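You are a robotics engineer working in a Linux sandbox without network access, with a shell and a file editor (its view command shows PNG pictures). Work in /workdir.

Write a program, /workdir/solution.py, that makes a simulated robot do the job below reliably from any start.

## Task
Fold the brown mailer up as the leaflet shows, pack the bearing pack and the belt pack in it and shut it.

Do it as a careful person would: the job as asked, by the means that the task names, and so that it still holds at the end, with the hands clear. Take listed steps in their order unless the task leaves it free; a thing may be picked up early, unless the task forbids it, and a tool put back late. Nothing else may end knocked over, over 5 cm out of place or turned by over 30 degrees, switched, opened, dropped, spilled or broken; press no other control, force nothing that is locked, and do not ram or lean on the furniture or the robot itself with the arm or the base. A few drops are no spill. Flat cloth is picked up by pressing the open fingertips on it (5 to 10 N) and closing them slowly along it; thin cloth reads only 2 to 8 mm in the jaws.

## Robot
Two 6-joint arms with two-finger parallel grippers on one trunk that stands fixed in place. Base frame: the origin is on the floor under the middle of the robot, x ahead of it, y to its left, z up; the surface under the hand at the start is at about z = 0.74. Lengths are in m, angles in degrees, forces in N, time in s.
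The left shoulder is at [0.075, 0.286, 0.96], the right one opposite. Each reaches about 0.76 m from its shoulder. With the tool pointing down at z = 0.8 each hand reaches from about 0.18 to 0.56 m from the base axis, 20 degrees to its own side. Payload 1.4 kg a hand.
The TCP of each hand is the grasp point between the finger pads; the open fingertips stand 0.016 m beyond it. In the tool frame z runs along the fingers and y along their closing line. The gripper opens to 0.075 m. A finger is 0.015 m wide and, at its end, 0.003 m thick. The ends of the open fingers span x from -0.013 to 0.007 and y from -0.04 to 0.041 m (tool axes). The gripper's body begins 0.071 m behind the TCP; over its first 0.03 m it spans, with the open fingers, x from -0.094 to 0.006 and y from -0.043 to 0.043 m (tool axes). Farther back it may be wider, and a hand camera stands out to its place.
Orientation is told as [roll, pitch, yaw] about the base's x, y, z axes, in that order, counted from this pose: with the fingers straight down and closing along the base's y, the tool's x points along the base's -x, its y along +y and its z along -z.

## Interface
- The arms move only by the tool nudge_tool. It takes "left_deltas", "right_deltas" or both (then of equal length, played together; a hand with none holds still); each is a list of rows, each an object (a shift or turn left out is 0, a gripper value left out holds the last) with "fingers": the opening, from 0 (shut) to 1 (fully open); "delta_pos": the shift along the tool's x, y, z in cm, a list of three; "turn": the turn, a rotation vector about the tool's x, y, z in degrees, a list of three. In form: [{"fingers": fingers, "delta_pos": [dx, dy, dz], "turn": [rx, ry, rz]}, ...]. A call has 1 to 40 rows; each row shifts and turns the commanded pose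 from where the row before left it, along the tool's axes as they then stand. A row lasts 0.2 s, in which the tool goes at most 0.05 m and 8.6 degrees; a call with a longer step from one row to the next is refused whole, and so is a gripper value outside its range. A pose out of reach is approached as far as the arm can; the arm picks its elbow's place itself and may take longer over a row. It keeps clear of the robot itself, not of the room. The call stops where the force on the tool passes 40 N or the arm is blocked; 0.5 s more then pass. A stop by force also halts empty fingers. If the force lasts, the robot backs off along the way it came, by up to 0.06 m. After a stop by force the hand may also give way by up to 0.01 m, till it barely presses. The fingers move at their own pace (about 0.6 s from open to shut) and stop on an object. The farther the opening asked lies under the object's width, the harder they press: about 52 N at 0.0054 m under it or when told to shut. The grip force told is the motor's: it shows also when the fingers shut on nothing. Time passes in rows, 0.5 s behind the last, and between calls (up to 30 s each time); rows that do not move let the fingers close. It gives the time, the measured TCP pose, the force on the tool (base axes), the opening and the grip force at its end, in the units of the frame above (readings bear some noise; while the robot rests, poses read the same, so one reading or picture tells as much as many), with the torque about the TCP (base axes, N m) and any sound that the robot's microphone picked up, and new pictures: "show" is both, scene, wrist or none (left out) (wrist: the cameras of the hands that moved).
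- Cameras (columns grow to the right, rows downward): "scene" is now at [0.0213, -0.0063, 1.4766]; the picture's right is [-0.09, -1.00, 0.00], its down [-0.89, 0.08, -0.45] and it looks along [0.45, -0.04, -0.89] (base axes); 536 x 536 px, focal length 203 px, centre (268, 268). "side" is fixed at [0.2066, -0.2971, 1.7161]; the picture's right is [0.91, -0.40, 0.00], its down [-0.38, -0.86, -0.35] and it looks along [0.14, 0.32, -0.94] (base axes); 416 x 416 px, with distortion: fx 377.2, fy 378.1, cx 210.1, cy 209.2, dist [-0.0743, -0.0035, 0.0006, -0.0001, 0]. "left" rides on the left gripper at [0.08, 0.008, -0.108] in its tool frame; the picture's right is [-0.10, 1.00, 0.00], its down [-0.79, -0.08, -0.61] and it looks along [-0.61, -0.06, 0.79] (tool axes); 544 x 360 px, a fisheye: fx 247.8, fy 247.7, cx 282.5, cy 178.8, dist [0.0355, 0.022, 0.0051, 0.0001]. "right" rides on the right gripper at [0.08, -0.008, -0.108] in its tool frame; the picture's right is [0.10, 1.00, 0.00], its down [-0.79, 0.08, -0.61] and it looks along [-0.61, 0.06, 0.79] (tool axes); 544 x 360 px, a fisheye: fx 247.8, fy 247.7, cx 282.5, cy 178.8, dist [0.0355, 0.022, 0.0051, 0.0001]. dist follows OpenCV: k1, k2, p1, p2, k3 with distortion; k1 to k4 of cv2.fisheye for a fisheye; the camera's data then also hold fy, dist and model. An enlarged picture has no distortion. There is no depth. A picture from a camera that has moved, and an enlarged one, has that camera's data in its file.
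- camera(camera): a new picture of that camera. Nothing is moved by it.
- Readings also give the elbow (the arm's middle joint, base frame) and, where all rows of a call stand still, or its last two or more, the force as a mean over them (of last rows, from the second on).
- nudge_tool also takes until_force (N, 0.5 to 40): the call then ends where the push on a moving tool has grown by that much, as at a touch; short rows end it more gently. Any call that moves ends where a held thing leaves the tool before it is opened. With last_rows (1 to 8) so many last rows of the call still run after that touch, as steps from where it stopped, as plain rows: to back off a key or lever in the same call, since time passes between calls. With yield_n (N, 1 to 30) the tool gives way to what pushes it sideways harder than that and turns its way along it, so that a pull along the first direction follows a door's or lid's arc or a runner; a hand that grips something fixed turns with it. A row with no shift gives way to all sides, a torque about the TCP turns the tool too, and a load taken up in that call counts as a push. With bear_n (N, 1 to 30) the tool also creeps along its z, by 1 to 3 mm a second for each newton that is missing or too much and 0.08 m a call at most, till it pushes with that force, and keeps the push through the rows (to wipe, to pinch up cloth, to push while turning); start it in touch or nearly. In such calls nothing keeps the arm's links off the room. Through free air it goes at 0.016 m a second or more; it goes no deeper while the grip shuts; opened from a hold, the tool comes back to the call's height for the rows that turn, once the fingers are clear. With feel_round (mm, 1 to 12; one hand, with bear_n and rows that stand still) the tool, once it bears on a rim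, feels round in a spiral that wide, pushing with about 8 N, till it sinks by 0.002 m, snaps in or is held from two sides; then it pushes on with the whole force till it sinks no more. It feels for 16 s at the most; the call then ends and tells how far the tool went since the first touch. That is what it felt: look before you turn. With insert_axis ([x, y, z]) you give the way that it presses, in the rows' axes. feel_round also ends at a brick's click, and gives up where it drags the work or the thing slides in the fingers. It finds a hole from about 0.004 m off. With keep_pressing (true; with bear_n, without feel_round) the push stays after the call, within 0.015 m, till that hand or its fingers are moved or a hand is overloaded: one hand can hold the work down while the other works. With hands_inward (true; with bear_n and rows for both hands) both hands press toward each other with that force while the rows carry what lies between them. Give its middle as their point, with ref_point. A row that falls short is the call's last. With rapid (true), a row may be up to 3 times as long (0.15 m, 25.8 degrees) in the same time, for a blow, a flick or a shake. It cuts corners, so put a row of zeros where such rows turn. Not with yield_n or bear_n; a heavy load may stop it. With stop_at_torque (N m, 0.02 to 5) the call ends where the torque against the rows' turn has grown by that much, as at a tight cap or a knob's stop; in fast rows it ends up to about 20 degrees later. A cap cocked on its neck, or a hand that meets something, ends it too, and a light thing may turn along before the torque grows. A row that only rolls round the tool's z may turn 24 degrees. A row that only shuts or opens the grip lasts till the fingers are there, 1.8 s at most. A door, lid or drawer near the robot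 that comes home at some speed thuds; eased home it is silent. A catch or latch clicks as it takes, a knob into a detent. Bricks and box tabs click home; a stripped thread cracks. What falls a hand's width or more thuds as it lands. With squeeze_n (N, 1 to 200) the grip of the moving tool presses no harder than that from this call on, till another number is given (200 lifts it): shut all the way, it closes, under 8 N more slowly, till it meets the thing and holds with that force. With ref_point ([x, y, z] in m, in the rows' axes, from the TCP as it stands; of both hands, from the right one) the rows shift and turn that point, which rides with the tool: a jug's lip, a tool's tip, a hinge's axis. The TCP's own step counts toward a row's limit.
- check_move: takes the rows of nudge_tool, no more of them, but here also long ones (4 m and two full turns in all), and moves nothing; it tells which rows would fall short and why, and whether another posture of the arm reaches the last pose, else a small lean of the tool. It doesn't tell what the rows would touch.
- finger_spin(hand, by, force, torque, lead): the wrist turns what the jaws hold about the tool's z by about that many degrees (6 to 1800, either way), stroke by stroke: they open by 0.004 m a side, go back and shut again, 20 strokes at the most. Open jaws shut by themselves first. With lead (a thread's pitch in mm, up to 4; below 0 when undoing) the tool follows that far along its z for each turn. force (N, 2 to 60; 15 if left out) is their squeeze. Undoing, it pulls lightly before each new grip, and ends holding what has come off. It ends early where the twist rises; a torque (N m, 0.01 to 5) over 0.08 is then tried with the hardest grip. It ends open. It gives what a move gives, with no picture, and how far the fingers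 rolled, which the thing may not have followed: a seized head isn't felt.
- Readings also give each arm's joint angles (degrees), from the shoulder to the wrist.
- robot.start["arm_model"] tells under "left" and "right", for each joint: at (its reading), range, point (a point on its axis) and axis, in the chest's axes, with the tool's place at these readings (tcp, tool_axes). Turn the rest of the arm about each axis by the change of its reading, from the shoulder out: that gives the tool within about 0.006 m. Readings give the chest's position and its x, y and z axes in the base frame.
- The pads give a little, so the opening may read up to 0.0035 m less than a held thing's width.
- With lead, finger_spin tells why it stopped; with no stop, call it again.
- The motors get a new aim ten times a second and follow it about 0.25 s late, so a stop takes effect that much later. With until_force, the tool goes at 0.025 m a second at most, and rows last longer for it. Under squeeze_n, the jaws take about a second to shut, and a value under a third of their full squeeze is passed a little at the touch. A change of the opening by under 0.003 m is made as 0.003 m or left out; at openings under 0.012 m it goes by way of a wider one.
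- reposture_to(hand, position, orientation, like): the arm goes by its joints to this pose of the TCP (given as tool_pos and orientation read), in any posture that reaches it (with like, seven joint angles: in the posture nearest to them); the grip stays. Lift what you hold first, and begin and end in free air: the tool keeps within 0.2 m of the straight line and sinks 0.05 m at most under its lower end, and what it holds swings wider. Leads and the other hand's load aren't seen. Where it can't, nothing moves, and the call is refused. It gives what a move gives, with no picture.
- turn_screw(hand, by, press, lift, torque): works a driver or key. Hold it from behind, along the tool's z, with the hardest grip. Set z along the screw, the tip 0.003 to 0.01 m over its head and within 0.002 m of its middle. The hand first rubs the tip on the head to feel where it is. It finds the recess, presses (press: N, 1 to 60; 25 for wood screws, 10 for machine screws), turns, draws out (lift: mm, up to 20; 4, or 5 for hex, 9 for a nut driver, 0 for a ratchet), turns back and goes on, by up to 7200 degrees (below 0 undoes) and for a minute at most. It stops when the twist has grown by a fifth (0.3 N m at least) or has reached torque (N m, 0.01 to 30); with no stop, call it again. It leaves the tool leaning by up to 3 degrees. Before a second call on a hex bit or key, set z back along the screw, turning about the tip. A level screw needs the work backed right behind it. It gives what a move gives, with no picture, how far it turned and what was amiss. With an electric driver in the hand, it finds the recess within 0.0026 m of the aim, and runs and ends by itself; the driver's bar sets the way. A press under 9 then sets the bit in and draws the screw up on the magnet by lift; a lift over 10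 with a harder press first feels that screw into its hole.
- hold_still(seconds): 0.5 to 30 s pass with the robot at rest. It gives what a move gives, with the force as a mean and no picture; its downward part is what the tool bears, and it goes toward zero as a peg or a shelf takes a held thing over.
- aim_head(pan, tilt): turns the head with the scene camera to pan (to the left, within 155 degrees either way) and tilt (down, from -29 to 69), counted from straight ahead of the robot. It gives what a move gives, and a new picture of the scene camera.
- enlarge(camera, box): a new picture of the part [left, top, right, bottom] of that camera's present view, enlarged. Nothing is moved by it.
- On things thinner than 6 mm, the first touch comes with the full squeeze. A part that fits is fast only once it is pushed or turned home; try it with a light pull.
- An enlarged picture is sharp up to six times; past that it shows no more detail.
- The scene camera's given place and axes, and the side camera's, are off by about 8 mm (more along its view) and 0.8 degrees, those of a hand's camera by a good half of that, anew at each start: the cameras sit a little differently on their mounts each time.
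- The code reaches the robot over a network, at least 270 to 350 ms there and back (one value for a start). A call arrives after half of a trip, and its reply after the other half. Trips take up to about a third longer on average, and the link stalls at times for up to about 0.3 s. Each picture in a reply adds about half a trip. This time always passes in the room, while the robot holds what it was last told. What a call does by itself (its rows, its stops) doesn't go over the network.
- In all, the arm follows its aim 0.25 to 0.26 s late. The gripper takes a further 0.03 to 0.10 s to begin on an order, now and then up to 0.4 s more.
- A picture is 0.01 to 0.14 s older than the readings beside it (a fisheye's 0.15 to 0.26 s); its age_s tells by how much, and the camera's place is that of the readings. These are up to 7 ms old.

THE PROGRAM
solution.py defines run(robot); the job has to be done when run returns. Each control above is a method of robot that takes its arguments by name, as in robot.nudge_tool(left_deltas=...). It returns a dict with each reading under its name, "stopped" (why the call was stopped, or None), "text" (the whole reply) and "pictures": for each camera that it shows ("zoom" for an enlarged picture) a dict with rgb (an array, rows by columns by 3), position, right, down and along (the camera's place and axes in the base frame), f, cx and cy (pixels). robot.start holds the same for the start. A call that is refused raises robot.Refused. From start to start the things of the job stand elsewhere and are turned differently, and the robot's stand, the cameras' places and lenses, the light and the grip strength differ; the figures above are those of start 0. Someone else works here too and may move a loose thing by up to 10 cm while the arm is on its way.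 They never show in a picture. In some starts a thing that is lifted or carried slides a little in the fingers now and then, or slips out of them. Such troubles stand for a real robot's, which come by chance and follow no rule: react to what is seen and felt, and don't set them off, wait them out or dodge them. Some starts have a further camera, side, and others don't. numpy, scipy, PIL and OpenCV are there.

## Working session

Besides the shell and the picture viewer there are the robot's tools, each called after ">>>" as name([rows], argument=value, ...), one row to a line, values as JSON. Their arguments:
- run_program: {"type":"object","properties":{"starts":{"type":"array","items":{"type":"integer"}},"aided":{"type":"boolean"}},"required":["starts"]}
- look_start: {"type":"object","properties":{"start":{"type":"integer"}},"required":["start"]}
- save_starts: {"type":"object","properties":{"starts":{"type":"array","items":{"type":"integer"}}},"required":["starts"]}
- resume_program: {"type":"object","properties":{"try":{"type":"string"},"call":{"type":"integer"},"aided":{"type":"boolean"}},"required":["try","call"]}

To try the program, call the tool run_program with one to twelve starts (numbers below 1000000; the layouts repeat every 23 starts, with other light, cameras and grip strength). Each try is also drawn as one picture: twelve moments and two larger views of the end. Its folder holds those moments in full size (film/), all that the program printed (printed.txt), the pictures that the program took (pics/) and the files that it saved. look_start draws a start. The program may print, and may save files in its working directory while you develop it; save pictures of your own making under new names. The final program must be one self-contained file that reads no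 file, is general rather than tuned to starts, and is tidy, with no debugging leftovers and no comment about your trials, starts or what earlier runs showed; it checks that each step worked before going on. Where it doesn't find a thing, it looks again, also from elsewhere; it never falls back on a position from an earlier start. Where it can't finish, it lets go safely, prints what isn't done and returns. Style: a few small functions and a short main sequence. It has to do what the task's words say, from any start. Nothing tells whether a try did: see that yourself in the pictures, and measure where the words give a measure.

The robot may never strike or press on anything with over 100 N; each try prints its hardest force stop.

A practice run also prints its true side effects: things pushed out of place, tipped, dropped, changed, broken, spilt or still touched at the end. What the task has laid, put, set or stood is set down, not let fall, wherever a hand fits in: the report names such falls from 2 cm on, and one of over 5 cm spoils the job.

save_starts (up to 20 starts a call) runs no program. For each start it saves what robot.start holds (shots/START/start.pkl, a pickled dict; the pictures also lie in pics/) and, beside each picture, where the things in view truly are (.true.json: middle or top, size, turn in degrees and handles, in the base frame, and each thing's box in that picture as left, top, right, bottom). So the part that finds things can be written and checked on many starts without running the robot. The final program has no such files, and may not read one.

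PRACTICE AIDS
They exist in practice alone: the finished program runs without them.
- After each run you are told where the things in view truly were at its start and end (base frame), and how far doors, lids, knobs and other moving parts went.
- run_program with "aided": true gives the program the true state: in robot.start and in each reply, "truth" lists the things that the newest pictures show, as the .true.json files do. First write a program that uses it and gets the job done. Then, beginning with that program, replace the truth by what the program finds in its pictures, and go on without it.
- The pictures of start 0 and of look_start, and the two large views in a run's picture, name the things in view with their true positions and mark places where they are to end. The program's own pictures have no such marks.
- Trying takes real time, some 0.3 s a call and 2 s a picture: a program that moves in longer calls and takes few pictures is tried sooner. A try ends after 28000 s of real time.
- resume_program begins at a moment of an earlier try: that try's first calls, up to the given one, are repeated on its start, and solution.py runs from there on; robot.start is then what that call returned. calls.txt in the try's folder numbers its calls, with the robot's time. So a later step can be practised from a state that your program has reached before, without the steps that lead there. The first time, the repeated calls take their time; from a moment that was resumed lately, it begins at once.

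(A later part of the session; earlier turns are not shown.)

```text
truly, at the start (base frame, m): brown mailer middle [0.444, -0.062, 0.741], turned 40.0 degrees; bearing pack middle [0.404, 0.257, 0.748], turned 52.0 degrees; brown mailer inside top [0.441, -0.059, 0.743], turned 40.0 degrees; belt pack middle [0.467, -0.286, 0.748], turned -92.0 degrees; brown mailer tuck flap middle [0.291, 0.12, 0.741], turned to -0.0 degrees (shut 90.0, open 0.0); brown mailer lid middle [0.34, 0.061, 0.741], turned to -0.0 degrees (shut 90.0, open 0.0); brown mailer right lid wing middle [0.414, 0.125, 0.741], turned to 0.0 degrees (shut 90.0, open 0.0); brown mailer left lid wing middle [0.265, -0.002, 0.741], turned to 0.0 degrees (shut 90.0, open 0.0); brown mailer back wall middle [0.391, 0.001, 0.741], turned to -0.0 degrees (shut 90.0, open 0.0); brown mailer left inner wall middle [0.305, -0.179, 0.741], turned to 0.0 degrees (shut 90.0, open 0.0); brown mailer left wall top middle [0.329, -0.159, 0.741], turned to 0.0 degrees (shut 90.0, open 0.0); brown mailer right back ear middle [0.475, 0.069, 0.741], turned to 0.0 degrees (shut 90.0, open 0.0); brown mailer left back ear middle [0.31, -0.07, 0.741], turned to 0.0 degrees (shut 90.0, open 0.0); brown mailer left outer wall middle [0.354, -0.138, 0.741], turned to -0.0 degrees (shut 90.0, open 0.0); brown mailer left front ear middle [0.413, -0.193, 0.741], turned to -0.0 degrees (shut 90.0, open 0.0); brown mailer right outer wall middle [0.534, 0.014, 0.741], turned to -0.0 degrees (shut 90.0, open 0.0)
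truly, at the end (base frame, m): brown mailer middle [0.444, -0.062, 0.741], turned 40.0 degrees; bearing pack middle [0.404, 0.257, 0.748], turned 52.0 degrees; brown mailer inside top [0.441, -0.059, 0.743], turned 40.0 degrees; belt pack middle [0.467, -0.286, 0.748], turned -92.0 degrees; brown mailer left inner wall middle [0.305, -0.179, 0.741], turned to 0.0 degrees (shut 90.0, open 0.0); brown mailer left wall top middle [0.329, -0.159, 0.741], turned to 0.0 degrees (shut 90.0, open 0.0); brown mailer tuck flap middle [0.291, 0.12, 0.741], turned to -0.0 degrees (shut 90.0, open 0.0); brown mailer left outer wall middle [0.354, -0.138, 0.741], turned to -0.0 degrees (shut 90.0, open 0.0); brown mailer left front ear middle [0.413, -0.193, 0.741], turned to -0.0 degrees (shut 90.0, open 0.0); silicone sock middle [0.373, 0.498, 0.75], turned -90.0 degrees; brown mailer left back ear middle [0.31, -0.07, 0.741], turned to 0.0 degrees (shut 90.0, open 0.0); brown mailer right lid wing middle [0.414, 0.125, 0.741], turned to 0.0 degrees (shut 90.0, open 0.0); brown mailer lid middle [0.34, 0.061, 0.741], turned to -0.0 degrees (shut 90.0, open 0.0); brown mailer left lid wing middle [0.265, -0.002, 0.741], turned to 0.0 degrees (shut 90.0, open 0.0); brown mailer front wall middle [0.496, -0.124, 0.741], turned to 0.0 degrees (shut 90.0, open 0.0); brown mailer right back ear middle [0.475, 0.069, 0.741], turned to 0.0 degrees (shut 90.0, open 0.0)
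truly, parts that move: brown mailer tuck flap turns from 90 (shut) to 0 (open) degrees: -0 at the start, -0 to -0 on the way, -0 at the end; brown mailer lid turns from 90 (shut) to 0 (open) degrees: -0 at the start, -0 to -0 on the way, -0 at the end; brown mailer right lid wing turns from 90 (shut) to 0 (open) degrees: 0 at the start, 0 to 0 on the way, 0 at the end; brown mailer left lid wing turns from 90 (shut) to 0 (open) degrees: 0 at the start, 0 to 0 on the way, 0 at the end; brown mailer back wall turns from 90 (shut) to 0 (open) degrees: -0 at the start, -0 to -0 on the way, -0 at the end; brown mailer left inner wall turns from 90 (shut) to 0 (open) degrees: 0 at the start, 0 to 0 on the way, 0 at the end; brown mailer left wall top turns from 90 (shut) to 0 (open) degrees: 0 at the start, 0 to 0 on the way, 0 at the end; brown mailer right back ear turns from 90 (shut) to 0 (open) degrees: 0 at the start, 0 to 0 on the way, 0 at the end

start 35: the program ran to its end; ended at 805 s after 321 calls; force stops 0; side effects: none; picture: runs/089_start35/film.png
truly, at the start (base frame, m): brown mailer middle [0.36, -0.11, 0.741], turned -104.0 degrees; bearing pack middle [0.553, 0.173, 0.748], turned 16.0 degrees; brown mailer inside top [0.364, -0.111, 0.743], turned -104.0 degrees; belt pack middle [0.419, -0.425, 0.748], turned 131.0 degrees; silicone sock middle [0.323, 0.448, 0.75], turned -90.0 degrees; brown mailer right wall top middle [0.323, -0.255, 0.741], turned to 0.0 degrees (shut 90.0, open 0.0); brown mailer right inner wall middle [0.315, -0.286, 0.741], turned to 0.0 degrees (shut 90.0, open 0.0); brown mailer right outer wall middle [0.331, -0.224, 0.741], turned to -0.0 degrees (shut 90.0, open 0.0); brown mailer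 right back ear middle [0.411, -0.234, 0.741], turned to 0.0 degrees (shut 90.0, open 0.0); brown mailer right front ear middle [0.256, -0.194, 0.741], turned to -0.0 degrees (shut 90.0, open 0.0); brown mailer right lid wing middle [0.493, -0.245, 0.741], turned to 0.0 degrees (shut 90.0, open 0.0); brown mailer back wall middle [0.439, -0.13, 0.741], turned to -0.0 degrees (shut 90.0, open 0.0); brown mailer front wall middle [0.281, -0.09, 0.741], turned to 0.0 degrees (shut 90.0, open 0.0); brown mailer lid middle [0.516, -0.15, 0.741], turned to -0.0 degrees (shut 90.0, open 0.0); scrap tray middle [0.563, 0.318, 0.751], turned -90.0 degrees; brown mailer left back ear middle [0.464, -0.025, 0.741], turned to 0.0 degrees (shut 90.0, open 0.0)
truly, at the end (base frame, m): brown mailer middle [0.387, -0.005, 0.741], turned -88.0 degrees; bearing pack middle [0.49, 0.343, 0.76], turned -29.0 degrees; brown mailer inside top [0.391, -0.005, 0.743], turned -88.0 degrees; belt pack middle [0.384, -0.035, 0.751], turned -180.0 degrees; silicone sock middle [0.323, 0.448, 0.75], turned -90.0 degrees; brown mailer right wall top middle [0.389, -0.09, 0.8], turned to 81.0 degrees (shut 90.0, open 0.0); brown mailer left lid wing middle [0.436, 0.094, 0.851], turned to 0.0 degrees (shut 90.0, open 0.0); brown mailer left wall top middle [0.384, 0.08, 0.8], turned to 81.6 degrees (shut 90.0, open 0.0); brown mailer right front ear middle [0.36, -0.091, 0.769], turned to 89.5 degrees (shut 90.0, open 0.0); brown mailer left front ear middle [0.355, 0.079, 0.769], turned to 89.5 degrees (shut 90.0, open 0.0); brown mailer right lid wing middle [0.442, -0.102, 0.851], turned to 0.2 degrees (shut 90.0, open 0.0); brown mailer right outer wall middle [0.39, -0.094, 0.771], turned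 to 89.6 degrees (shut 90.0, open 0.0); brown mailer left outer wall middle [0.384, 0.083, 0.771], turned to 89.6 degrees (shut 90.0, open 0.0); brown mailer right inner wall middle [0.389, -0.087, 0.772], turned to 98.2 degrees (shut 90.0, open 0.0); brown mailer left inner wall middle [0.384, 0.076, 0.772], turned to 98.4 degrees (shut 90.0, open 0.0); brown mailer left back ear middle [0.414, 0.081, 0.769], turned to 89.5 degrees (shut 90.0, open 0.0)
truly, parts that move: brown mailer right wall top turns from 90 (shut) to 0 (open) degrees: 0 at the start, -0.1 to 98.1 on the way, 81 at the end; brown mailer right inner wall turns from 90 (shut) to 0 (open) degrees: 0 at the start, 0 to 111.5 on the way, 98.2 at the end; brown mailer right outer wall turns from 90 (shut) to 0 (open) degrees: -0 at the start, -0 to 90.3 on the way, 89.6 at the end; brown mailer right back ear turns from 90 (shut) to 0 (open) degrees: 0 at the start, -38.7 to 158.1 on the way, 89.5 at the end; brown mailer right front ear turns from 90 (shut) to 0 (open) degrees: -0 at the start, -29.9 to 157.7 on the way, 89.5 at the end; brown mailer right lid wing turns from 90 (shut) to 0 (open) degrees: 0 at the start, 0 to 0.2 on the way, 0.2 at the end; brown mailer back wall turns from 90 (shut) to 0 (open) degrees: -0 at the start, -0 to 152.5 on the way, 89.4 at the end; brown mailer front wall turns from 90 (shut) to 0 (open) degrees: 0 at the start, 0 to 148.5 on the way, 90.9 at the end

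start 38: the program ran to its end; ended at 65 s after 40 calls; force stops 0; side effects: none; picture: runs/089_start38/film.png
truly, at the start (base frame, m): brown mailer middle [0.461, -0.093, 0.741], turned -68.0 degrees; bearing pack middle [0.519, 0.192, 0.748], turned -160.0 degrees; brown mailer inside top [0.465, -0.092, 0.743], turned -68.0 degrees; belt pack middle [0.437, -0.353, 0.748], turned -17.0 degrees; brown mailer right front ear middle [0.427, -0.223, 0.741], turned to -0.0 degrees (shut 90.0, open 0.0); brown mailer front wall middle [0.386, -0.123, 0.741], turned to 0.0 degrees (shut 90.0, open 0.0); silicone sock middle [0.423, 0.448, 0.75], turned -90.0 degrees; brown mailer right outer wall middle [0.505, -0.202, 0.741], turned to -0.0 degrees (shut 90.0, open 0.0); brown mailer right wall top middle [0.516, -0.232, 0.741], turned to 0.0 degrees (shut 90.0, open 0.0); brown mailer left front ear middle [0.347, -0.022, 0.741], turned to -0.0 degrees (shut 90.0, open 0.0); brown mailer right inner wall middle [0.528, -0.262, 0.741], turned to 0.0 degrees (shut 90.0, open 0.0); brown mailer left outer wall middle [0.418, 0.016, 0.741], turned to -0.0 degrees (shut 90.0, open 0.0); brown mailer right back ear middle [0.575, -0.164, 0.741], turned to 0.0 degrees (shut 90.0, open 0.0); brown mailer back wall middle [0.537, -0.063, 0.741], turned to -0.0 degrees (shut 90.0, open 0.0); brown mailer left wall top middle [0.406, 0.046, 0.741], turned to 0.0 degrees (shut 90.0, open 0.0); brown mailer left inner wall middle [0.394, 0.076, 0.741], turned to 0.0 degrees (shut 90.0, open 0.0)
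truly, at the end (base frame, m): brown mailer middle [0.461, -0.093, 0.741], turned -68.0 degrees; bearing pack middle [0.519, 0.192, 0.748], turned -160.0 degrees; brown mailer inside top [0.465, -0.092, 0.743], turned -68.0 degrees; belt pack middle [0.437, -0.353, 0.748], turned -17.0 degrees; brown mailer right front ear middle [0.427, -0.223, 0.741], turned to -0.0 degrees (shut 90.0, open 0.0); silicone sock middle [0.423, 0.448, 0.75], turned -90.0 degrees; brown mailer front wall middle [0.386, -0.123, 0.741], turned to 0.0 degrees (shut 90.0, open 0.0); brown mailer left inner wall middle [0.394, 0.076, 0.741], turned to 0.0 degrees (shut 90.0, open 0.0); brown mailer right outer wall middle [0.505, -0.202, 0.741], turned to -0.0 degrees (shut 90.0, open 0.0); brown mailer right wall top middle [0.516, -0.232, 0.741], turned to 0.0 degrees (shut 90.0, open 0.0); brown mailer left front ear middle [0.347, -0.022, 0.741], turned to -0.0 degrees (shut 90.0, open 0.0); brown mailer right inner wall middle [0.528, -0.262, 0.741], turned to 0.0 degrees (shut 90.0, open 0.0); brown mailer left wall top middle [0.406, 0.046, 0.741], turned to 0.0 degrees (shut 90.0, open 0.0); brown mailer left outer wall middle [0.418, 0.016, 0.741], turned to -0.0 degrees (shut 90.0, open 0.0); brown mailer left back ear middle [0.496, 0.037, 0.741], turned to 0.0 degrees (shut 90.0, open 0.0); brown mailer right back ear middle [0.575, -0.164, 0.741], turned to 0.0 degrees (shut 90.0, open 0.0)
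truly, parts that move: brown mailer right front ear turns from 90 (shut) to 0 (open) degrees: -0 at the start, -0 to -0 on the way, -0 at the end; brown mailer front wall turns from 90 (shut) to 0 (open) degrees: 0 at the start, 0 to 0 on the way, 0 at the end; brown mailer right outer wall turns from 90 (shut) to 0 (open) degrees: -0 at the start, -0 to -0 on the way, -0 at the end; brown mailer right wall top turns from 90 (shut) to 0 (open) degrees: 0 at the start, 0 to 0 on the way, 0 at the end; brown mailer left front ear turns from 90 (shut) to 0 (open) degrees: -0 at the start, -0 to -0 on the way, -0 at the end; brown mailer right inner wall turns from 90 (shut) to 0 (open) degrees: 0 at the start, 0 to 0 on the way, 0 at the end; brown mailer left outer wall turns from 90 (shut) to 0 (open) degrees: -0 at the start, -0 to -0 on the way, -0 at the end; brown mailer right back ear turns from 90 (shut) to 0 (open) degrees: 0 at the start, 0 to 0 on the way, 0 at the end

start 43: the program crashed; ended at 15 s after 9 calls; force stops 0; side effects: none; picture: runs/089_start43/film.png
truly, at the start (base frame, m): brown mailer middle [0.434, 0.018, 0.741], turned 148.0 degrees; bearing pack middle [0.382, 0.278, 0.748], turned 38.0 degrees; brown mailer inside top [0.432, 0.015, 0.743], turned 148.0 degrees; belt pack middle [0.385, -0.311, 0.748], turned -22.0 degrees; brown mailer right wall top middle [0.306, 0.097, 0.741], turned to 0.0 degrees (shut 90.0, open 0.0); brown mailer right inner wall middle [0.279, 0.113, 0.741], turned to 0.0 degrees (shut 90.0, open 0.0); brown mailer right outer wall middle [0.334, 0.08, 0.741], turned to -0.0 degrees (shut 90.0, open 0.0); brown mailer lid middle [0.349, -0.119, 0.741], turned to -0.0 degrees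 (shut 90.0, open 0.0); brown mailer tuck flap middle [0.309, -0.184, 0.741], turned to -0.0 degrees (shut 90.0, open 0.0); brown mailer left lid wing middle [0.432, -0.171, 0.741], turned to 0.0 degrees (shut 90.0, open 0.0); brown mailer right front ear middle [0.384, 0.143, 0.741], turned to -0.0 degrees (shut 90.0, open 0.0); brown mailer right back ear middle [0.3, 0.007, 0.741], turned to 0.0 degrees (shut 90.0, open 0.0); brown mailer back wall middle [0.391, -0.051, 0.741], turned to -0.0 degrees (shut 90.0, open 0.0); brown mailer right lid wing middle [0.265, -0.068, 0.741], turned to 0.0 degrees (shut 90.0, open 0.0); brown mailer left back ear middle [0.484, -0.107, 0.741], turned to 0.0 degrees (shut 90.0, open 0.0); brown mailer front wall middle [0.477, 0.087, 0.741], turned to 0.0 degrees (shut 90.0, open 0.0)
truly, at the end (base frame, m): brown mailer middle [0.434, 0.018, 0.741], turned 148.0 degrees; bearing pack middle [0.382, 0.278, 0.748], turned 38.0 degrees; brown mailer inside top [0.432, 0.015, 0.743], turned 148.0 degrees; belt pack middle [0.385, -0.311, 0.748], turned -22.0 degrees; brown mailer tuck flap middle [0.309, -0.184, 0.741], turned to -0.0 degrees (shut 90.0, open 0.0); silicone sock middle [0.273, 0.498, 0.75], turned -90.0 degrees; brown mailer right inner wall middle [0.279, 0.113, 0.741], turned to 0.0 degrees (shut 90.0, open 0.0); brown mailer right wall top middle [0.306, 0.097, 0.741], turned to 0.0 degrees (shut 90.0, open 0.0); brown mailer lid middle [0.349, -0.119, 0.741], turned to -0.0 degrees (shut 90.0, open 0.0); brown mailer right front ear middle [0.384, 0.143, 0.741], turned to -0.0 degrees (shut 90.0, open 0.0); brown mailer right lid wing middle [0.265, -0.068, 0.741], turned to 0.0 degrees (shut 90.0, open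 0.0); brown mailer left lid wing middle [0.432, -0.171, 0.741], turned to 0.0 degrees (shut 90.0, open 0.0); brown mailer right outer wall middle [0.334, 0.08, 0.741], turned to -0.0 degrees (shut 90.0, open 0.0); scrap tray middle [0.513, 0.368, 0.751], turned -90.0 degrees; brown mailer back wall middle [0.391, -0.051, 0.741], turned to -0.0 degrees (shut 90.0, open 0.0); brown mailer right back ear middle [0.3, 0.007, 0.741], turned to 0.0 degrees (shut 90.0, open 0.0)
truly, parts that move: brown mailer right wall top turns from 90 (shut) to 0 (open) degrees: 0 at the start, 0 to 0 on the way, 0 at the end; brown mailer right inner wall turns from 90 (shut) to 0 (open) degrees: 0 at the start, 0 to 0 on the way, 0 at the end; brown mailer right outer wall turns from 90 (shut) to 0 (open) degrees: -0 at the start, -0 to -0 on the way, -0 at the end; brown mailer lid turns from 90 (shut) to 0 (open) degrees: -0 at the start, -0 to -0 on the way, -0 at the end; brown mailer tuck flap turns from 90 (shut) to 0 (open) degrees: -0 at the start, -0 to -0 on the way, -0 at the end; brown mailer left lid wing turns from 90 (shut) to 0 (open) degrees: 0 at the start, 0 to 0 on the way, 0 at the end; brown mailer right front ear turns from 90 (shut) to 0 (open) degrees: -0 at the start, -0 to -0 on the way, -0 at the end; brown mailer right back ear turns from 90 (shut) to 0 (open) degrees: 0 at the start, 0 to 0 on the way, 0 at the end
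Traceback (most recent call last):
  File "solution.py", line 1894, in run
    def run(robot): full(begin(robot))
                    ~~~~^^^^^^^^^^^^^^
  File "solution.py", line 1882, in full
    shot(cell, *PEEK_AT)
    ~~~~^^^^^^^^^^^^^^^^
  File "solution.py", line 1828, in shot
    def shot(cell, at=(0, 20, 40), r=230): return cell.look(cell.box.point(at), r)
                                                            ^^^^^^^^^^^^^^
AttributeError: 'NoneType' object has no attribute 'point'

start 44: the program ran to its end; ended at 63 s after 40 calls; force stops 0; side effects: none; picture: runs/089_start44/film.png
truly, at the start (base frame, m): brown mailer middle [0.459, 0.015, 0.741], turned -99.0 degrees; bearing pack middle [0.484, 0.314, 0.748], turned -34.0 degrees; brown mailer inside top [0.463, 0.014, 0.743], turned -99.0 degrees; belt pack middle [0.551, -0.329, 0.748], turned 99.0 degrees; brown mailer right front ear middle [0.363, -0.079, 0.741], turned to -0.0 degrees (shut 90.0, open 0.0); brown mailer left front ear middle [0.398, 0.134, 0.741], turned to -0.0 degrees (shut 90.0, open 0.0); brown mailer right wall top middle [0.435, -0.133, 0.741], turned to 0.0 degrees (shut 90.0, open 0.0); brown mailer front wall middle [0.379, 0.028, 0.741], turned to 0.0 degrees (shut 90.0, open 0.0); brown mailer right outer wall middle [0.44, -0.101, 0.741], turned to -0.0 degrees (shut 90.0, open 0.0); brown mailer right inner wall middle [0.43, -0.165, 0.741], turned to 0.0 degrees (shut 90.0, open 0.0); brown mailer left outer wall middle [0.478, 0.131, 0.741], turned to -0.0 degrees (shut 90.0, open 0.0); brown mailer left wall top middle [0.484, 0.163, 0.741], turned to 0.0 degrees (shut 90.0, open 0.0); brown mailer left inner wall middle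 [0.489, 0.194, 0.741], turned to 0.0 degrees (shut 90.0, open 0.0); brown mailer right back ear middle [0.521, -0.105, 0.741], turned to 0.0 degrees (shut 90.0, open 0.0); brown mailer left back ear middle [0.556, 0.108, 0.741], turned to 0.0 degrees (shut 90.0, open 0.0); brown mailer back wall middle [0.54, 0.002, 0.741], turned to -0.0 degrees (shut 90.0, open 0.0)
truly, at the end (base frame, m): brown mailer middle [0.459, 0.015, 0.741], turned -99.0 degrees; bearing pack middle [0.484, 0.314, 0.748], turned -34.0 degrees; brown mailer inside top [0.463, 0.014, 0.743], turned -99.0 degrees; belt pack middle [0.551, -0.329, 0.748], turned 99.0 degrees; brown mailer left front ear middle [0.398, 0.134, 0.741], turned to -0.0 degrees (shut 90.0, open 0.0); brown mailer right inner wall middle [0.43, -0.165, 0.741], turned to 0.0 degrees (shut 90.0, open 0.0); brown mailer right front ear middle [0.363, -0.079, 0.741], turned to -0.0 degrees (shut 90.0, open 0.0); brown mailer right wall top middle [0.435, -0.133, 0.741], turned to 0.0 degrees (shut 90.0, open 0.0); silicone sock middle [0.423, 0.498, 0.75], turned -90.0 degrees; brown mailer left inner wall middle [0.489, 0.194, 0.741], turned to 0.0 degrees (shut 90.0, open 0.0); brown mailer left wall top middle [0.484, 0.163, 0.741], turned to 0.0 degrees (shut 90.0, open 0.0); brown mailer right outer wall middle [0.44, -0.101, 0.741], turned to -0.0 degrees (shut 90.0, open 0.0); brown mailer left outer wall middle [0.478, 0.131, 0.741], turned to -0.0 degrees (shut 90.0, open 0.0); brown mailer front wall middle [0.379, 0.028, 0.741], turned to 0.0 degrees (shut 90.0, open 0.0); brown mailer right back ear middle [0.521, -0.105, 0.741], turned to 0.0 degrees (shut 90.0, open 0.0); brown mailer left back ear middle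 [0.556, 0.108, 0.741], turned to 0.0 degrees (shut 90.0, open 0.0)
truly, parts that move: brown mailer right front ear turns from 90 (shut) to 0 (open) degrees: -0 at the start, -0 to -0 on the way, -0 at the end; brown mailer left front ear turns from 90 (shut) to 0 (open) degrees: -0 at the start, -0 to -0 on the way, -0 at the end; brown mailer right wall top turns from 90 (shut) to 0 (open) degrees: 0 at the start, 0 to 0 on the way, 0 at the end; brown mailer front wall turns from 90 (shut) to 0 (open) degrees: 0 at the start, 0 to 0 on the way, 0 at the end; brown mailer right outer wall turns from 90 (shut) to 0 (open) degrees: -0 at the start, -0 to -0 on the way, -0 at the end; brown mailer right inner wall turns from 90 (shut) to 0 (open) degrees: 0 at the start, 0 to 0 on the way, 0 at the end; brown mailer left outer wall turns from 90 (shut) to 0 (open) degrees: -0 at the start, -0 to -0 on the way, -0 at the end; brown mailer left wall top turns from 90 (shut) to 0 (open) degrees: 0 at the start, 0 to 0 on the way, 0 at the end

start 34: the program crashed; ended at 15 s after 9 calls; force stops 0; side effects: none; picture: runs/089_start34/film.png
truly, at the start (base frame, m): brown mailer middle [0.289, -0.323, 0.741], turned -138.0 degrees; bearing pack middle [0.403, -0.116, 0.748], turned 61.0 degrees; brown mailer inside top [0.292, -0.326, 0.743], turned -138.0 degrees; belt pack middle [0.13, -0.56, 0.748], turned 106.0 degrees; brown mailer right inner wall middle [0.154, -0.445, 0.741], turned to 0.0 degrees (shut 90.0, open 0.0); brown mailer right wall top middle [0.178, -0.424, 0.741], turned to 0.0 degrees (shut 90.0, open 0.0); brown mailer right back ear middle [0.262, -0.455, 0.741], turned to 0.0 degrees (shut 90.0, open 0.0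); brown mailer right outer wall middle [0.202, -0.402, 0.741], turned to -0.0 degrees (shut 90.0, open 0.0); brown mailer right lid wing middle [0.324, -0.509, 0.741], turned to 0.0 degrees (shut 90.0, open 0.0); brown mailer right front ear middle [0.155, -0.336, 0.741], turned to -0.0 degrees (shut 90.0, open 0.0); brown mailer back wall middle [0.344, -0.384, 0.741], turned to -0.0 degrees (shut 90.0, open 0.0); brown mailer lid middle [0.397, -0.444, 0.741], turned to -0.0 degrees (shut 90.0, open 0.0); brown mailer tuck flap middle [0.448, -0.5, 0.741], turned to -0.0 degrees (shut 90.0, open 0.0); brown mailer front wall middle [0.235, -0.263, 0.741], turned to 0.0 degrees (shut 90.0, open 0.0); brown mailer left lid wing middle [0.47, -0.378, 0.741], turned to 0.0 degrees (shut 90.0, open 0.0); brown mailer left back ear middle [0.423, -0.311, 0.741], turned to 0.0 degrees (shut 90.0, open 0.0)
truly, at the end (base frame, m): brown mailer middle [0.289, -0.323, 0.741], turned -138.0 degrees; bearing pack middle [0.403, -0.116, 0.748], turned 61.0 degrees; brown mailer inside top [0.292, -0.326, 0.743], turned -138.0 degrees; belt pack middle [0.13, -0.56, 0.748], turned 106.0 degrees; brown mailer front wall middle [0.235, -0.263, 0.741], turned to 0.0 degrees (shut 90.0, open 0.0); brown mailer right front ear middle [0.155, -0.336, 0.741], turned to -0.0 degrees (shut 90.0, open 0.0); brown mailer right outer wall middle [0.202, -0.402, 0.741], turned to -0.0 degrees (shut 90.0, open 0.0); brown mailer right wall top middle [0.178, -0.424, 0.741], turned to 0.0 degrees (shut 90.0, open 0.0); brown mailer left front ear middle [0.316, -0.192, 0.741], turned to -0.0 degrees (shut 90.0, open 0.0); brown mailer back wall middle [0.344, -0.384, 0.741], turned to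 -0.0 degrees (shut 90.0, open 0.0); brown mailer right back ear middle [0.262, -0.455, 0.741], turned to 0.0 degrees (shut 90.0, open 0.0); brown mailer right inner wall middle [0.154, -0.445, 0.741], turned to 0.0 degrees (shut 90.0, open 0.0); brown mailer left outer wall middle [0.376, -0.245, 0.741], turned to -0.0 degrees (shut 90.0, open 0.0); brown mailer left wall top middle [0.4, -0.223, 0.741], turned to 0.0 degrees (shut 90.0, open 0.0); brown mailer left back ear middle [0.423, -0.311, 0.741], turned to 0.0 degrees (shut 90.0, open 0.0); brown mailer left inner wall middle [0.424, -0.202, 0.741], turned to 0.0 degrees (shut 90.0, open 0.0)
truly, parts that move: brown mailer right inner wall turns from 90 (shut) to 0 (open) degrees: 0 at the start, 0 to 0 on the way, 0 at the end; brown mailer right wall top turns from 90 (shut) to 0 (open) degrees: 0 at the start, 0 to 0 on the way, 0 at the end; brown mailer right back ear turns from 90 (shut) to 0 (open) degrees: 0 at the start, 0 to 0 on the way, 0 at the end; brown mailer right outer wall turns from 90 (shut) to 0 (open) degrees: -0 at the start, -0 to -0 on the way, -0 at the end; brown mailer right lid wing turns from 90 (shut) to 0 (open) degrees: 0 at the start, 0 to 0 on the way, 0 at the end; brown mailer right front ear turns from 90 (shut) to 0 (open) degrees: -0 at the start, -0 to -0 on the way, -0 at the end; brown mailer back wall turns from 90 (shut) to 0 (open) degrees: -0 at the start, -0 to -0 on the way, -0 at the end; brown mailer lid turns from 90 (shut) to 0 (open) degrees: -0 at the start, -0 to -0 on the way, -0 at the end
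Traceback (most recent call last):
  File "solution.py", line 1894, in run
    def run(robot): full(begin(robot))
                    ~~~~^^^^^^^^^^^^^^
  File "solution.py", line 1882, in full
    shot(cell, *PEEK_AT)
    ~~~~^^^^^^^^^^^^^^^^
  File "solution.py", line 1828, in shot
    def shot(cell, at=(0, 20, 40), r=230): return cell.look(cell.box.point(at), r)
                                                            ^^^^^^^^^^^^^^
AttributeError: 'NoneType' object has no attribute 'point'

start 45: the program ran to its end; ended at 65 s after 40 calls; force stops 0; side effects: none; picture: runs/089_start45/film.png
truly, at the start (base frame, m): brown mailer middle [0.454, -0.398, 0.741], turned 84.0 degrees; bearing pack middle [0.601, -0.064, 0.748], turned -46.0 degrees; brown mailer inside top [0.45, -0.398, 0.743], turned 84.0 degrees; belt pack middle [0.171, -0.508, 0.748], turned 102.0 degrees; brown mailer lid middle [0.294, -0.382, 0.741], turned to -0.0 degrees (shut 90.0, open 0.0); brown mailer tuck flap middle [0.218, -0.375, 0.741], turned to -0.0 degrees (shut 90.0, open 0.0); brown mailer right lid wing middle [0.303, -0.285, 0.741], turned to 0.0 degrees (shut 90.0, open 0.0); brown mailer back wall middle [0.373, -0.39, 0.741], turned to -0.0 degrees (shut 90.0, open 0.0); brown mailer left lid wing middle [0.284, -0.48, 0.741], turned to 0.0 degrees (shut 90.0, open 0.0); brown mailer right back ear middle [0.386, -0.283, 0.741], turned to 0.0 degrees (shut 90.0, open 0.0); brown mailer left back ear middle [0.364, -0.498, 0.741], turned to 0.0 degrees (shut 90.0, open 0.0); brown mailer right outer wall middle [0.466, -0.282, 0.741], turned to -0.0 degrees (shut 90.0, open 0.0); brown mailer left outer wall middle [0.443, -0.515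, 0.741], turned to -0.0 degrees (shut 90.0, open 0.0); brown mailer right wall top middle [0.47, -0.249, 0.741], turned to 0.0 degrees (shut 90.0, open 0.0); brown mailer right inner wall middle [0.473, -0.218, 0.741], turned to 0.0 degrees (shut 90.0, open 0.0); brown mailer left wall top middle [0.439, -0.548, 0.741], turned to 0.0 degrees (shut 90.0, open 0.0)
truly, at the end (base frame, m): brown mailer middle [0.454, -0.398, 0.741], turned 84.0 degrees; bearing pack middle [0.601, -0.064, 0.748], turned -46.0 degrees; brown mailer inside top [0.45, -0.398, 0.743], turned 84.0 degrees; belt pack middle [0.171, -0.508, 0.748], turned 102.0 degrees; brown mailer right lid wing middle [0.303, -0.285, 0.741], turned to 0.0 degrees (shut 90.0, open 0.0); brown mailer tuck flap middle [0.218, -0.375, 0.741], turned to -0.0 degrees (shut 90.0, open 0.0); brown mailer lid middle [0.294, -0.382, 0.741], turned to -0.0 degrees (shut 90.0, open 0.0); brown mailer right back ear middle [0.386, -0.283, 0.741], turned to 0.0 degrees (shut 90.0, open 0.0); brown mailer back wall middle [0.373, -0.39, 0.741], turned to -0.0 degrees (shut 90.0, open 0.0); brown mailer left lid wing middle [0.284, -0.48, 0.741], turned to 0.0 degrees (shut 90.0, open 0.0); brown mailer right outer wall middle [0.466, -0.282, 0.741], turned to -0.0 degrees (shut 90.0, open 0.0); brown mailer left back ear middle [0.364, -0.498, 0.741], turned to 0.0 degrees (shut 90.0, open 0.0); brown mailer right wall top middle [0.47, -0.249, 0.741], turned to 0.0 degrees (shut 90.0, open 0.0); brown mailer right inner wall middle [0.473, -0.218, 0.741], turned to 0.0 degrees (shut 90.0, open 0.0); brown mailer left outer wall middle [0.443, -0.515, 0.741], turned to -0.0 degrees (shut 90.0, open 0.0); brown mailer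 right front ear middle [0.545, -0.299, 0.741], turned to -0.0 degrees (shut 90.0, open 0.0)
truly, parts that move: brown mailer lid turns from 90 (shut) to 0 (open) degrees: -0 at the start, -0 to -0 on the way, -0 at the end; brown mailer tuck flap turns from 90 (shut) to 0 (open) degrees: -0 at the start, -0 to -0 on the way, -0 at the end; brown mailer right lid wing turns from 90 (shut) to 0 (open) degrees: 0 at the start, 0 to 0 on the way, 0 at the end; brown mailer back wall turns from 90 (shut) to 0 (open) degrees: -0 at the start, -0 to -0 on the way, -0 at the end; brown mailer left lid wing turns from 90 (shut) to 0 (open) degrees: 0 at the start, 0 to 0 on the way, 0 at the end; brown mailer right back ear turns from 90 (shut) to 0 (open) degrees: 0 at the start, 0 to 0 on the way, 0 at the end; brown mailer left back ear turns from 90 (shut) to 0 (open) degrees: 0 at the start, 0 to 0 on the way, 0 at the end; brown mailer right outer wall turns from 90 (shut) to 0 (open) degrees: -0 at the start, -0 to -0 on the way, -0 at the end
```

```bash
cd /workdir; for s in 23 25 30 33 38 43 44 34 45; do echo "=== $s"; tail -12 runs/089_start$s/log.txt | cut -c1-260; done
```

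```text
=== 23
  [43] TRUE 
  seen [392.8 -81.7 742.7] 16.8 
STOPPED Traceback (most recent call last):
  File "solution.py", line 1878, in full
    persist(cell, JOBS[i:]); save(cell, f'j{i}')
    ~~~~~~~^^^^^^^^^^^^^^^^
  File "solution.py", line 1752, in persist
    raise Failed('it did not work in four attempts')
<run_path>.Failed: it did not work in four attempts

== checkpoint stop call 43 t 69
  [44] TRUE 
=== 25
STOPPED Traceback (most recent call last):
  File "solution.py", line 1876, in full
    get_ready(cell); log('  ready', cell.box.origin, f'{cell.box.heading:.0f} edge {cell.table.edge:.0f} inward {np.degrees(np.angle(cell.table.inward)):.0f} end {cell.table.end:.0f}', {k: (v.origin[:2].round(), round(v.heading)) for k, v in cell.packs.items()
    ~~~~~~~~~^^^^^^
  File "solution.py", line 1111, in get_ready
    find_blank(cell)
    ~~~~~~~~~~^^^^^^
  File "solution.py", line 1074, in find_blank
    raise Failed('the flat mailer was not found')
<run_path>.Failed: the flat mailer was not found

== checkpoint stop call 9 t 14
=== 30
STOPPED Traceback (most recent call last):
  File "solution.py", line 1876, in full
    get_ready(cell); log('  ready', cell.box.origin, f'{cell.box.heading:.0f} edge {cell.table.edge:.0f} inward {np.degrees(np.angle(cell.table.inward)):.0f} end {cell.table.end:.0f}', {k: (v.origin[:2].round(), round(v.heading)) for k, v in cell.packs.items()
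    ~~~~~~~~~^^^^^^
  File "solution.py", line 1111, in get_ready
    find_blank(cell)
    ~~~~~~~~~~^^^^^^
  File "solution.py", line 1074, in find_blank
    raise Failed('the flat mailer was not found')
<run_path>.Failed: the flat mailer was not found

== checkpoint stop call 9 t 14
=== 33
  [43] TRUE 
  seen [436.9 -59.9 741.7] 130.8 
STOPPED Traceback (most recent call last):
  File "solution.py", line 1878, in full
    persist(cell, JOBS[i:]); save(cell, f'j{i}')
    ~~~~~~~^^^^^^^^^^^^^^^^
  File "solution.py", line 1752, in persist
    raise Failed('it did not work in four attempts')
<run_path>.Failed: it did not work in four attempts

== checkpoint stop call 43 t 74
  [44] TRUE 
=== 38
  [39] TRUE 
  seen [461.4 -96.6 743.2] 21.0 
STOPPED Traceback (most recent call last):
  File "solution.py", line 1878, in full
    persist(cell, JOBS[i:]); save(cell, f'j{i}')
    ~~~~~~~^^^^^^^^^^^^^^^^
  File "solution.py", line 1752, in persist
    raise Failed('it did not work in four attempts')
<run_path>.Failed: it did not work in four attempts

== checkpoint stop call 39 t 63
  [40] TRUE 
=== 43
STOPPED Traceback (most recent call last):
  File "solution.py", line 1876, in full
    get_ready(cell); log('  ready', cell.box.origin, f'{cell.box.heading:.0f} edge {cell.table.edge:.0f} inward {np.degrees(np.angle(cell.table.inward)):.0f} end {cell.table.end:.0f}', {k: (v.origin[:2].round(), round(v.heading)) for k, v in cell.packs.items()
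    ~~~~~~~~~^^^^^^
  File "solution.py", line 1111, in get_ready
    find_blank(cell)
    ~~~~~~~~~~^^^^^^
  File "solution.py", line 1074, in find_blank
    raise Failed('the flat mailer was not found')
<run_path>.Failed: the flat mailer was not found

== checkpoint stop call 9 t 14
=== 44
  [39] TRUE 
  seen [454.   19.  742.1] -9.2 
STOPPED Traceback (most recent call last):
  File "solution.py", line 1878, in full
    persist(cell, JOBS[i:]); save(cell, f'j{i}')
    ~~~~~~~^^^^^^^^^^^^^^^^
  File "solution.py", line 1752, in persist
    raise Failed('it did not work in four attempts')
<run_path>.Failed: it did not work in four attempts

== checkpoint stop call 39 t 62
  [40] TRUE 
=== 34
STOPPED Traceback (most recent call last):
  File "solution.py", line 1876, in full
    get_ready(cell); log('  ready', cell.box.origin, f'{cell.box.heading:.0f} edge {cell.table.edge:.0f} inward {np.degrees(np.angle(cell.table.inward)):.0f} end {cell.table.end:.0f}', {k: (v.origin[:2].round(), round(v.heading)) for k, v in cell.packs.items()
    ~~~~~~~~~^^^^^^
  File "solution.py", line 1111, in get_ready
    find_blank(cell)
    ~~~~~~~~~~^^^^^^
  File "solution.py", line 1074, in find_blank
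    raise Failed('the flat mailer was not found')
<run_path>.Failed: the flat mailer was not found

== checkpoint stop call 9 t 14
=== 45
  [39] TRUE back=-0
  seen [ 448.5 -403.9  742.5] 173.4 
STOPPED Traceback (most recent call last):
  File "solution.py", line 1878, in full
    persist(cell, JOBS[i:]); save(cell, f'j{i}')
    ~~~~~~~^^^^^^^^^^^^^^^^
  File "solution.py", line 1752, in persist
    raise Failed('it did not work in four attempts')
<run_path>.Failed: it did not work in four attempts

== checkpoint stop call 39 t 63
  [40] TRUE back=-0
```

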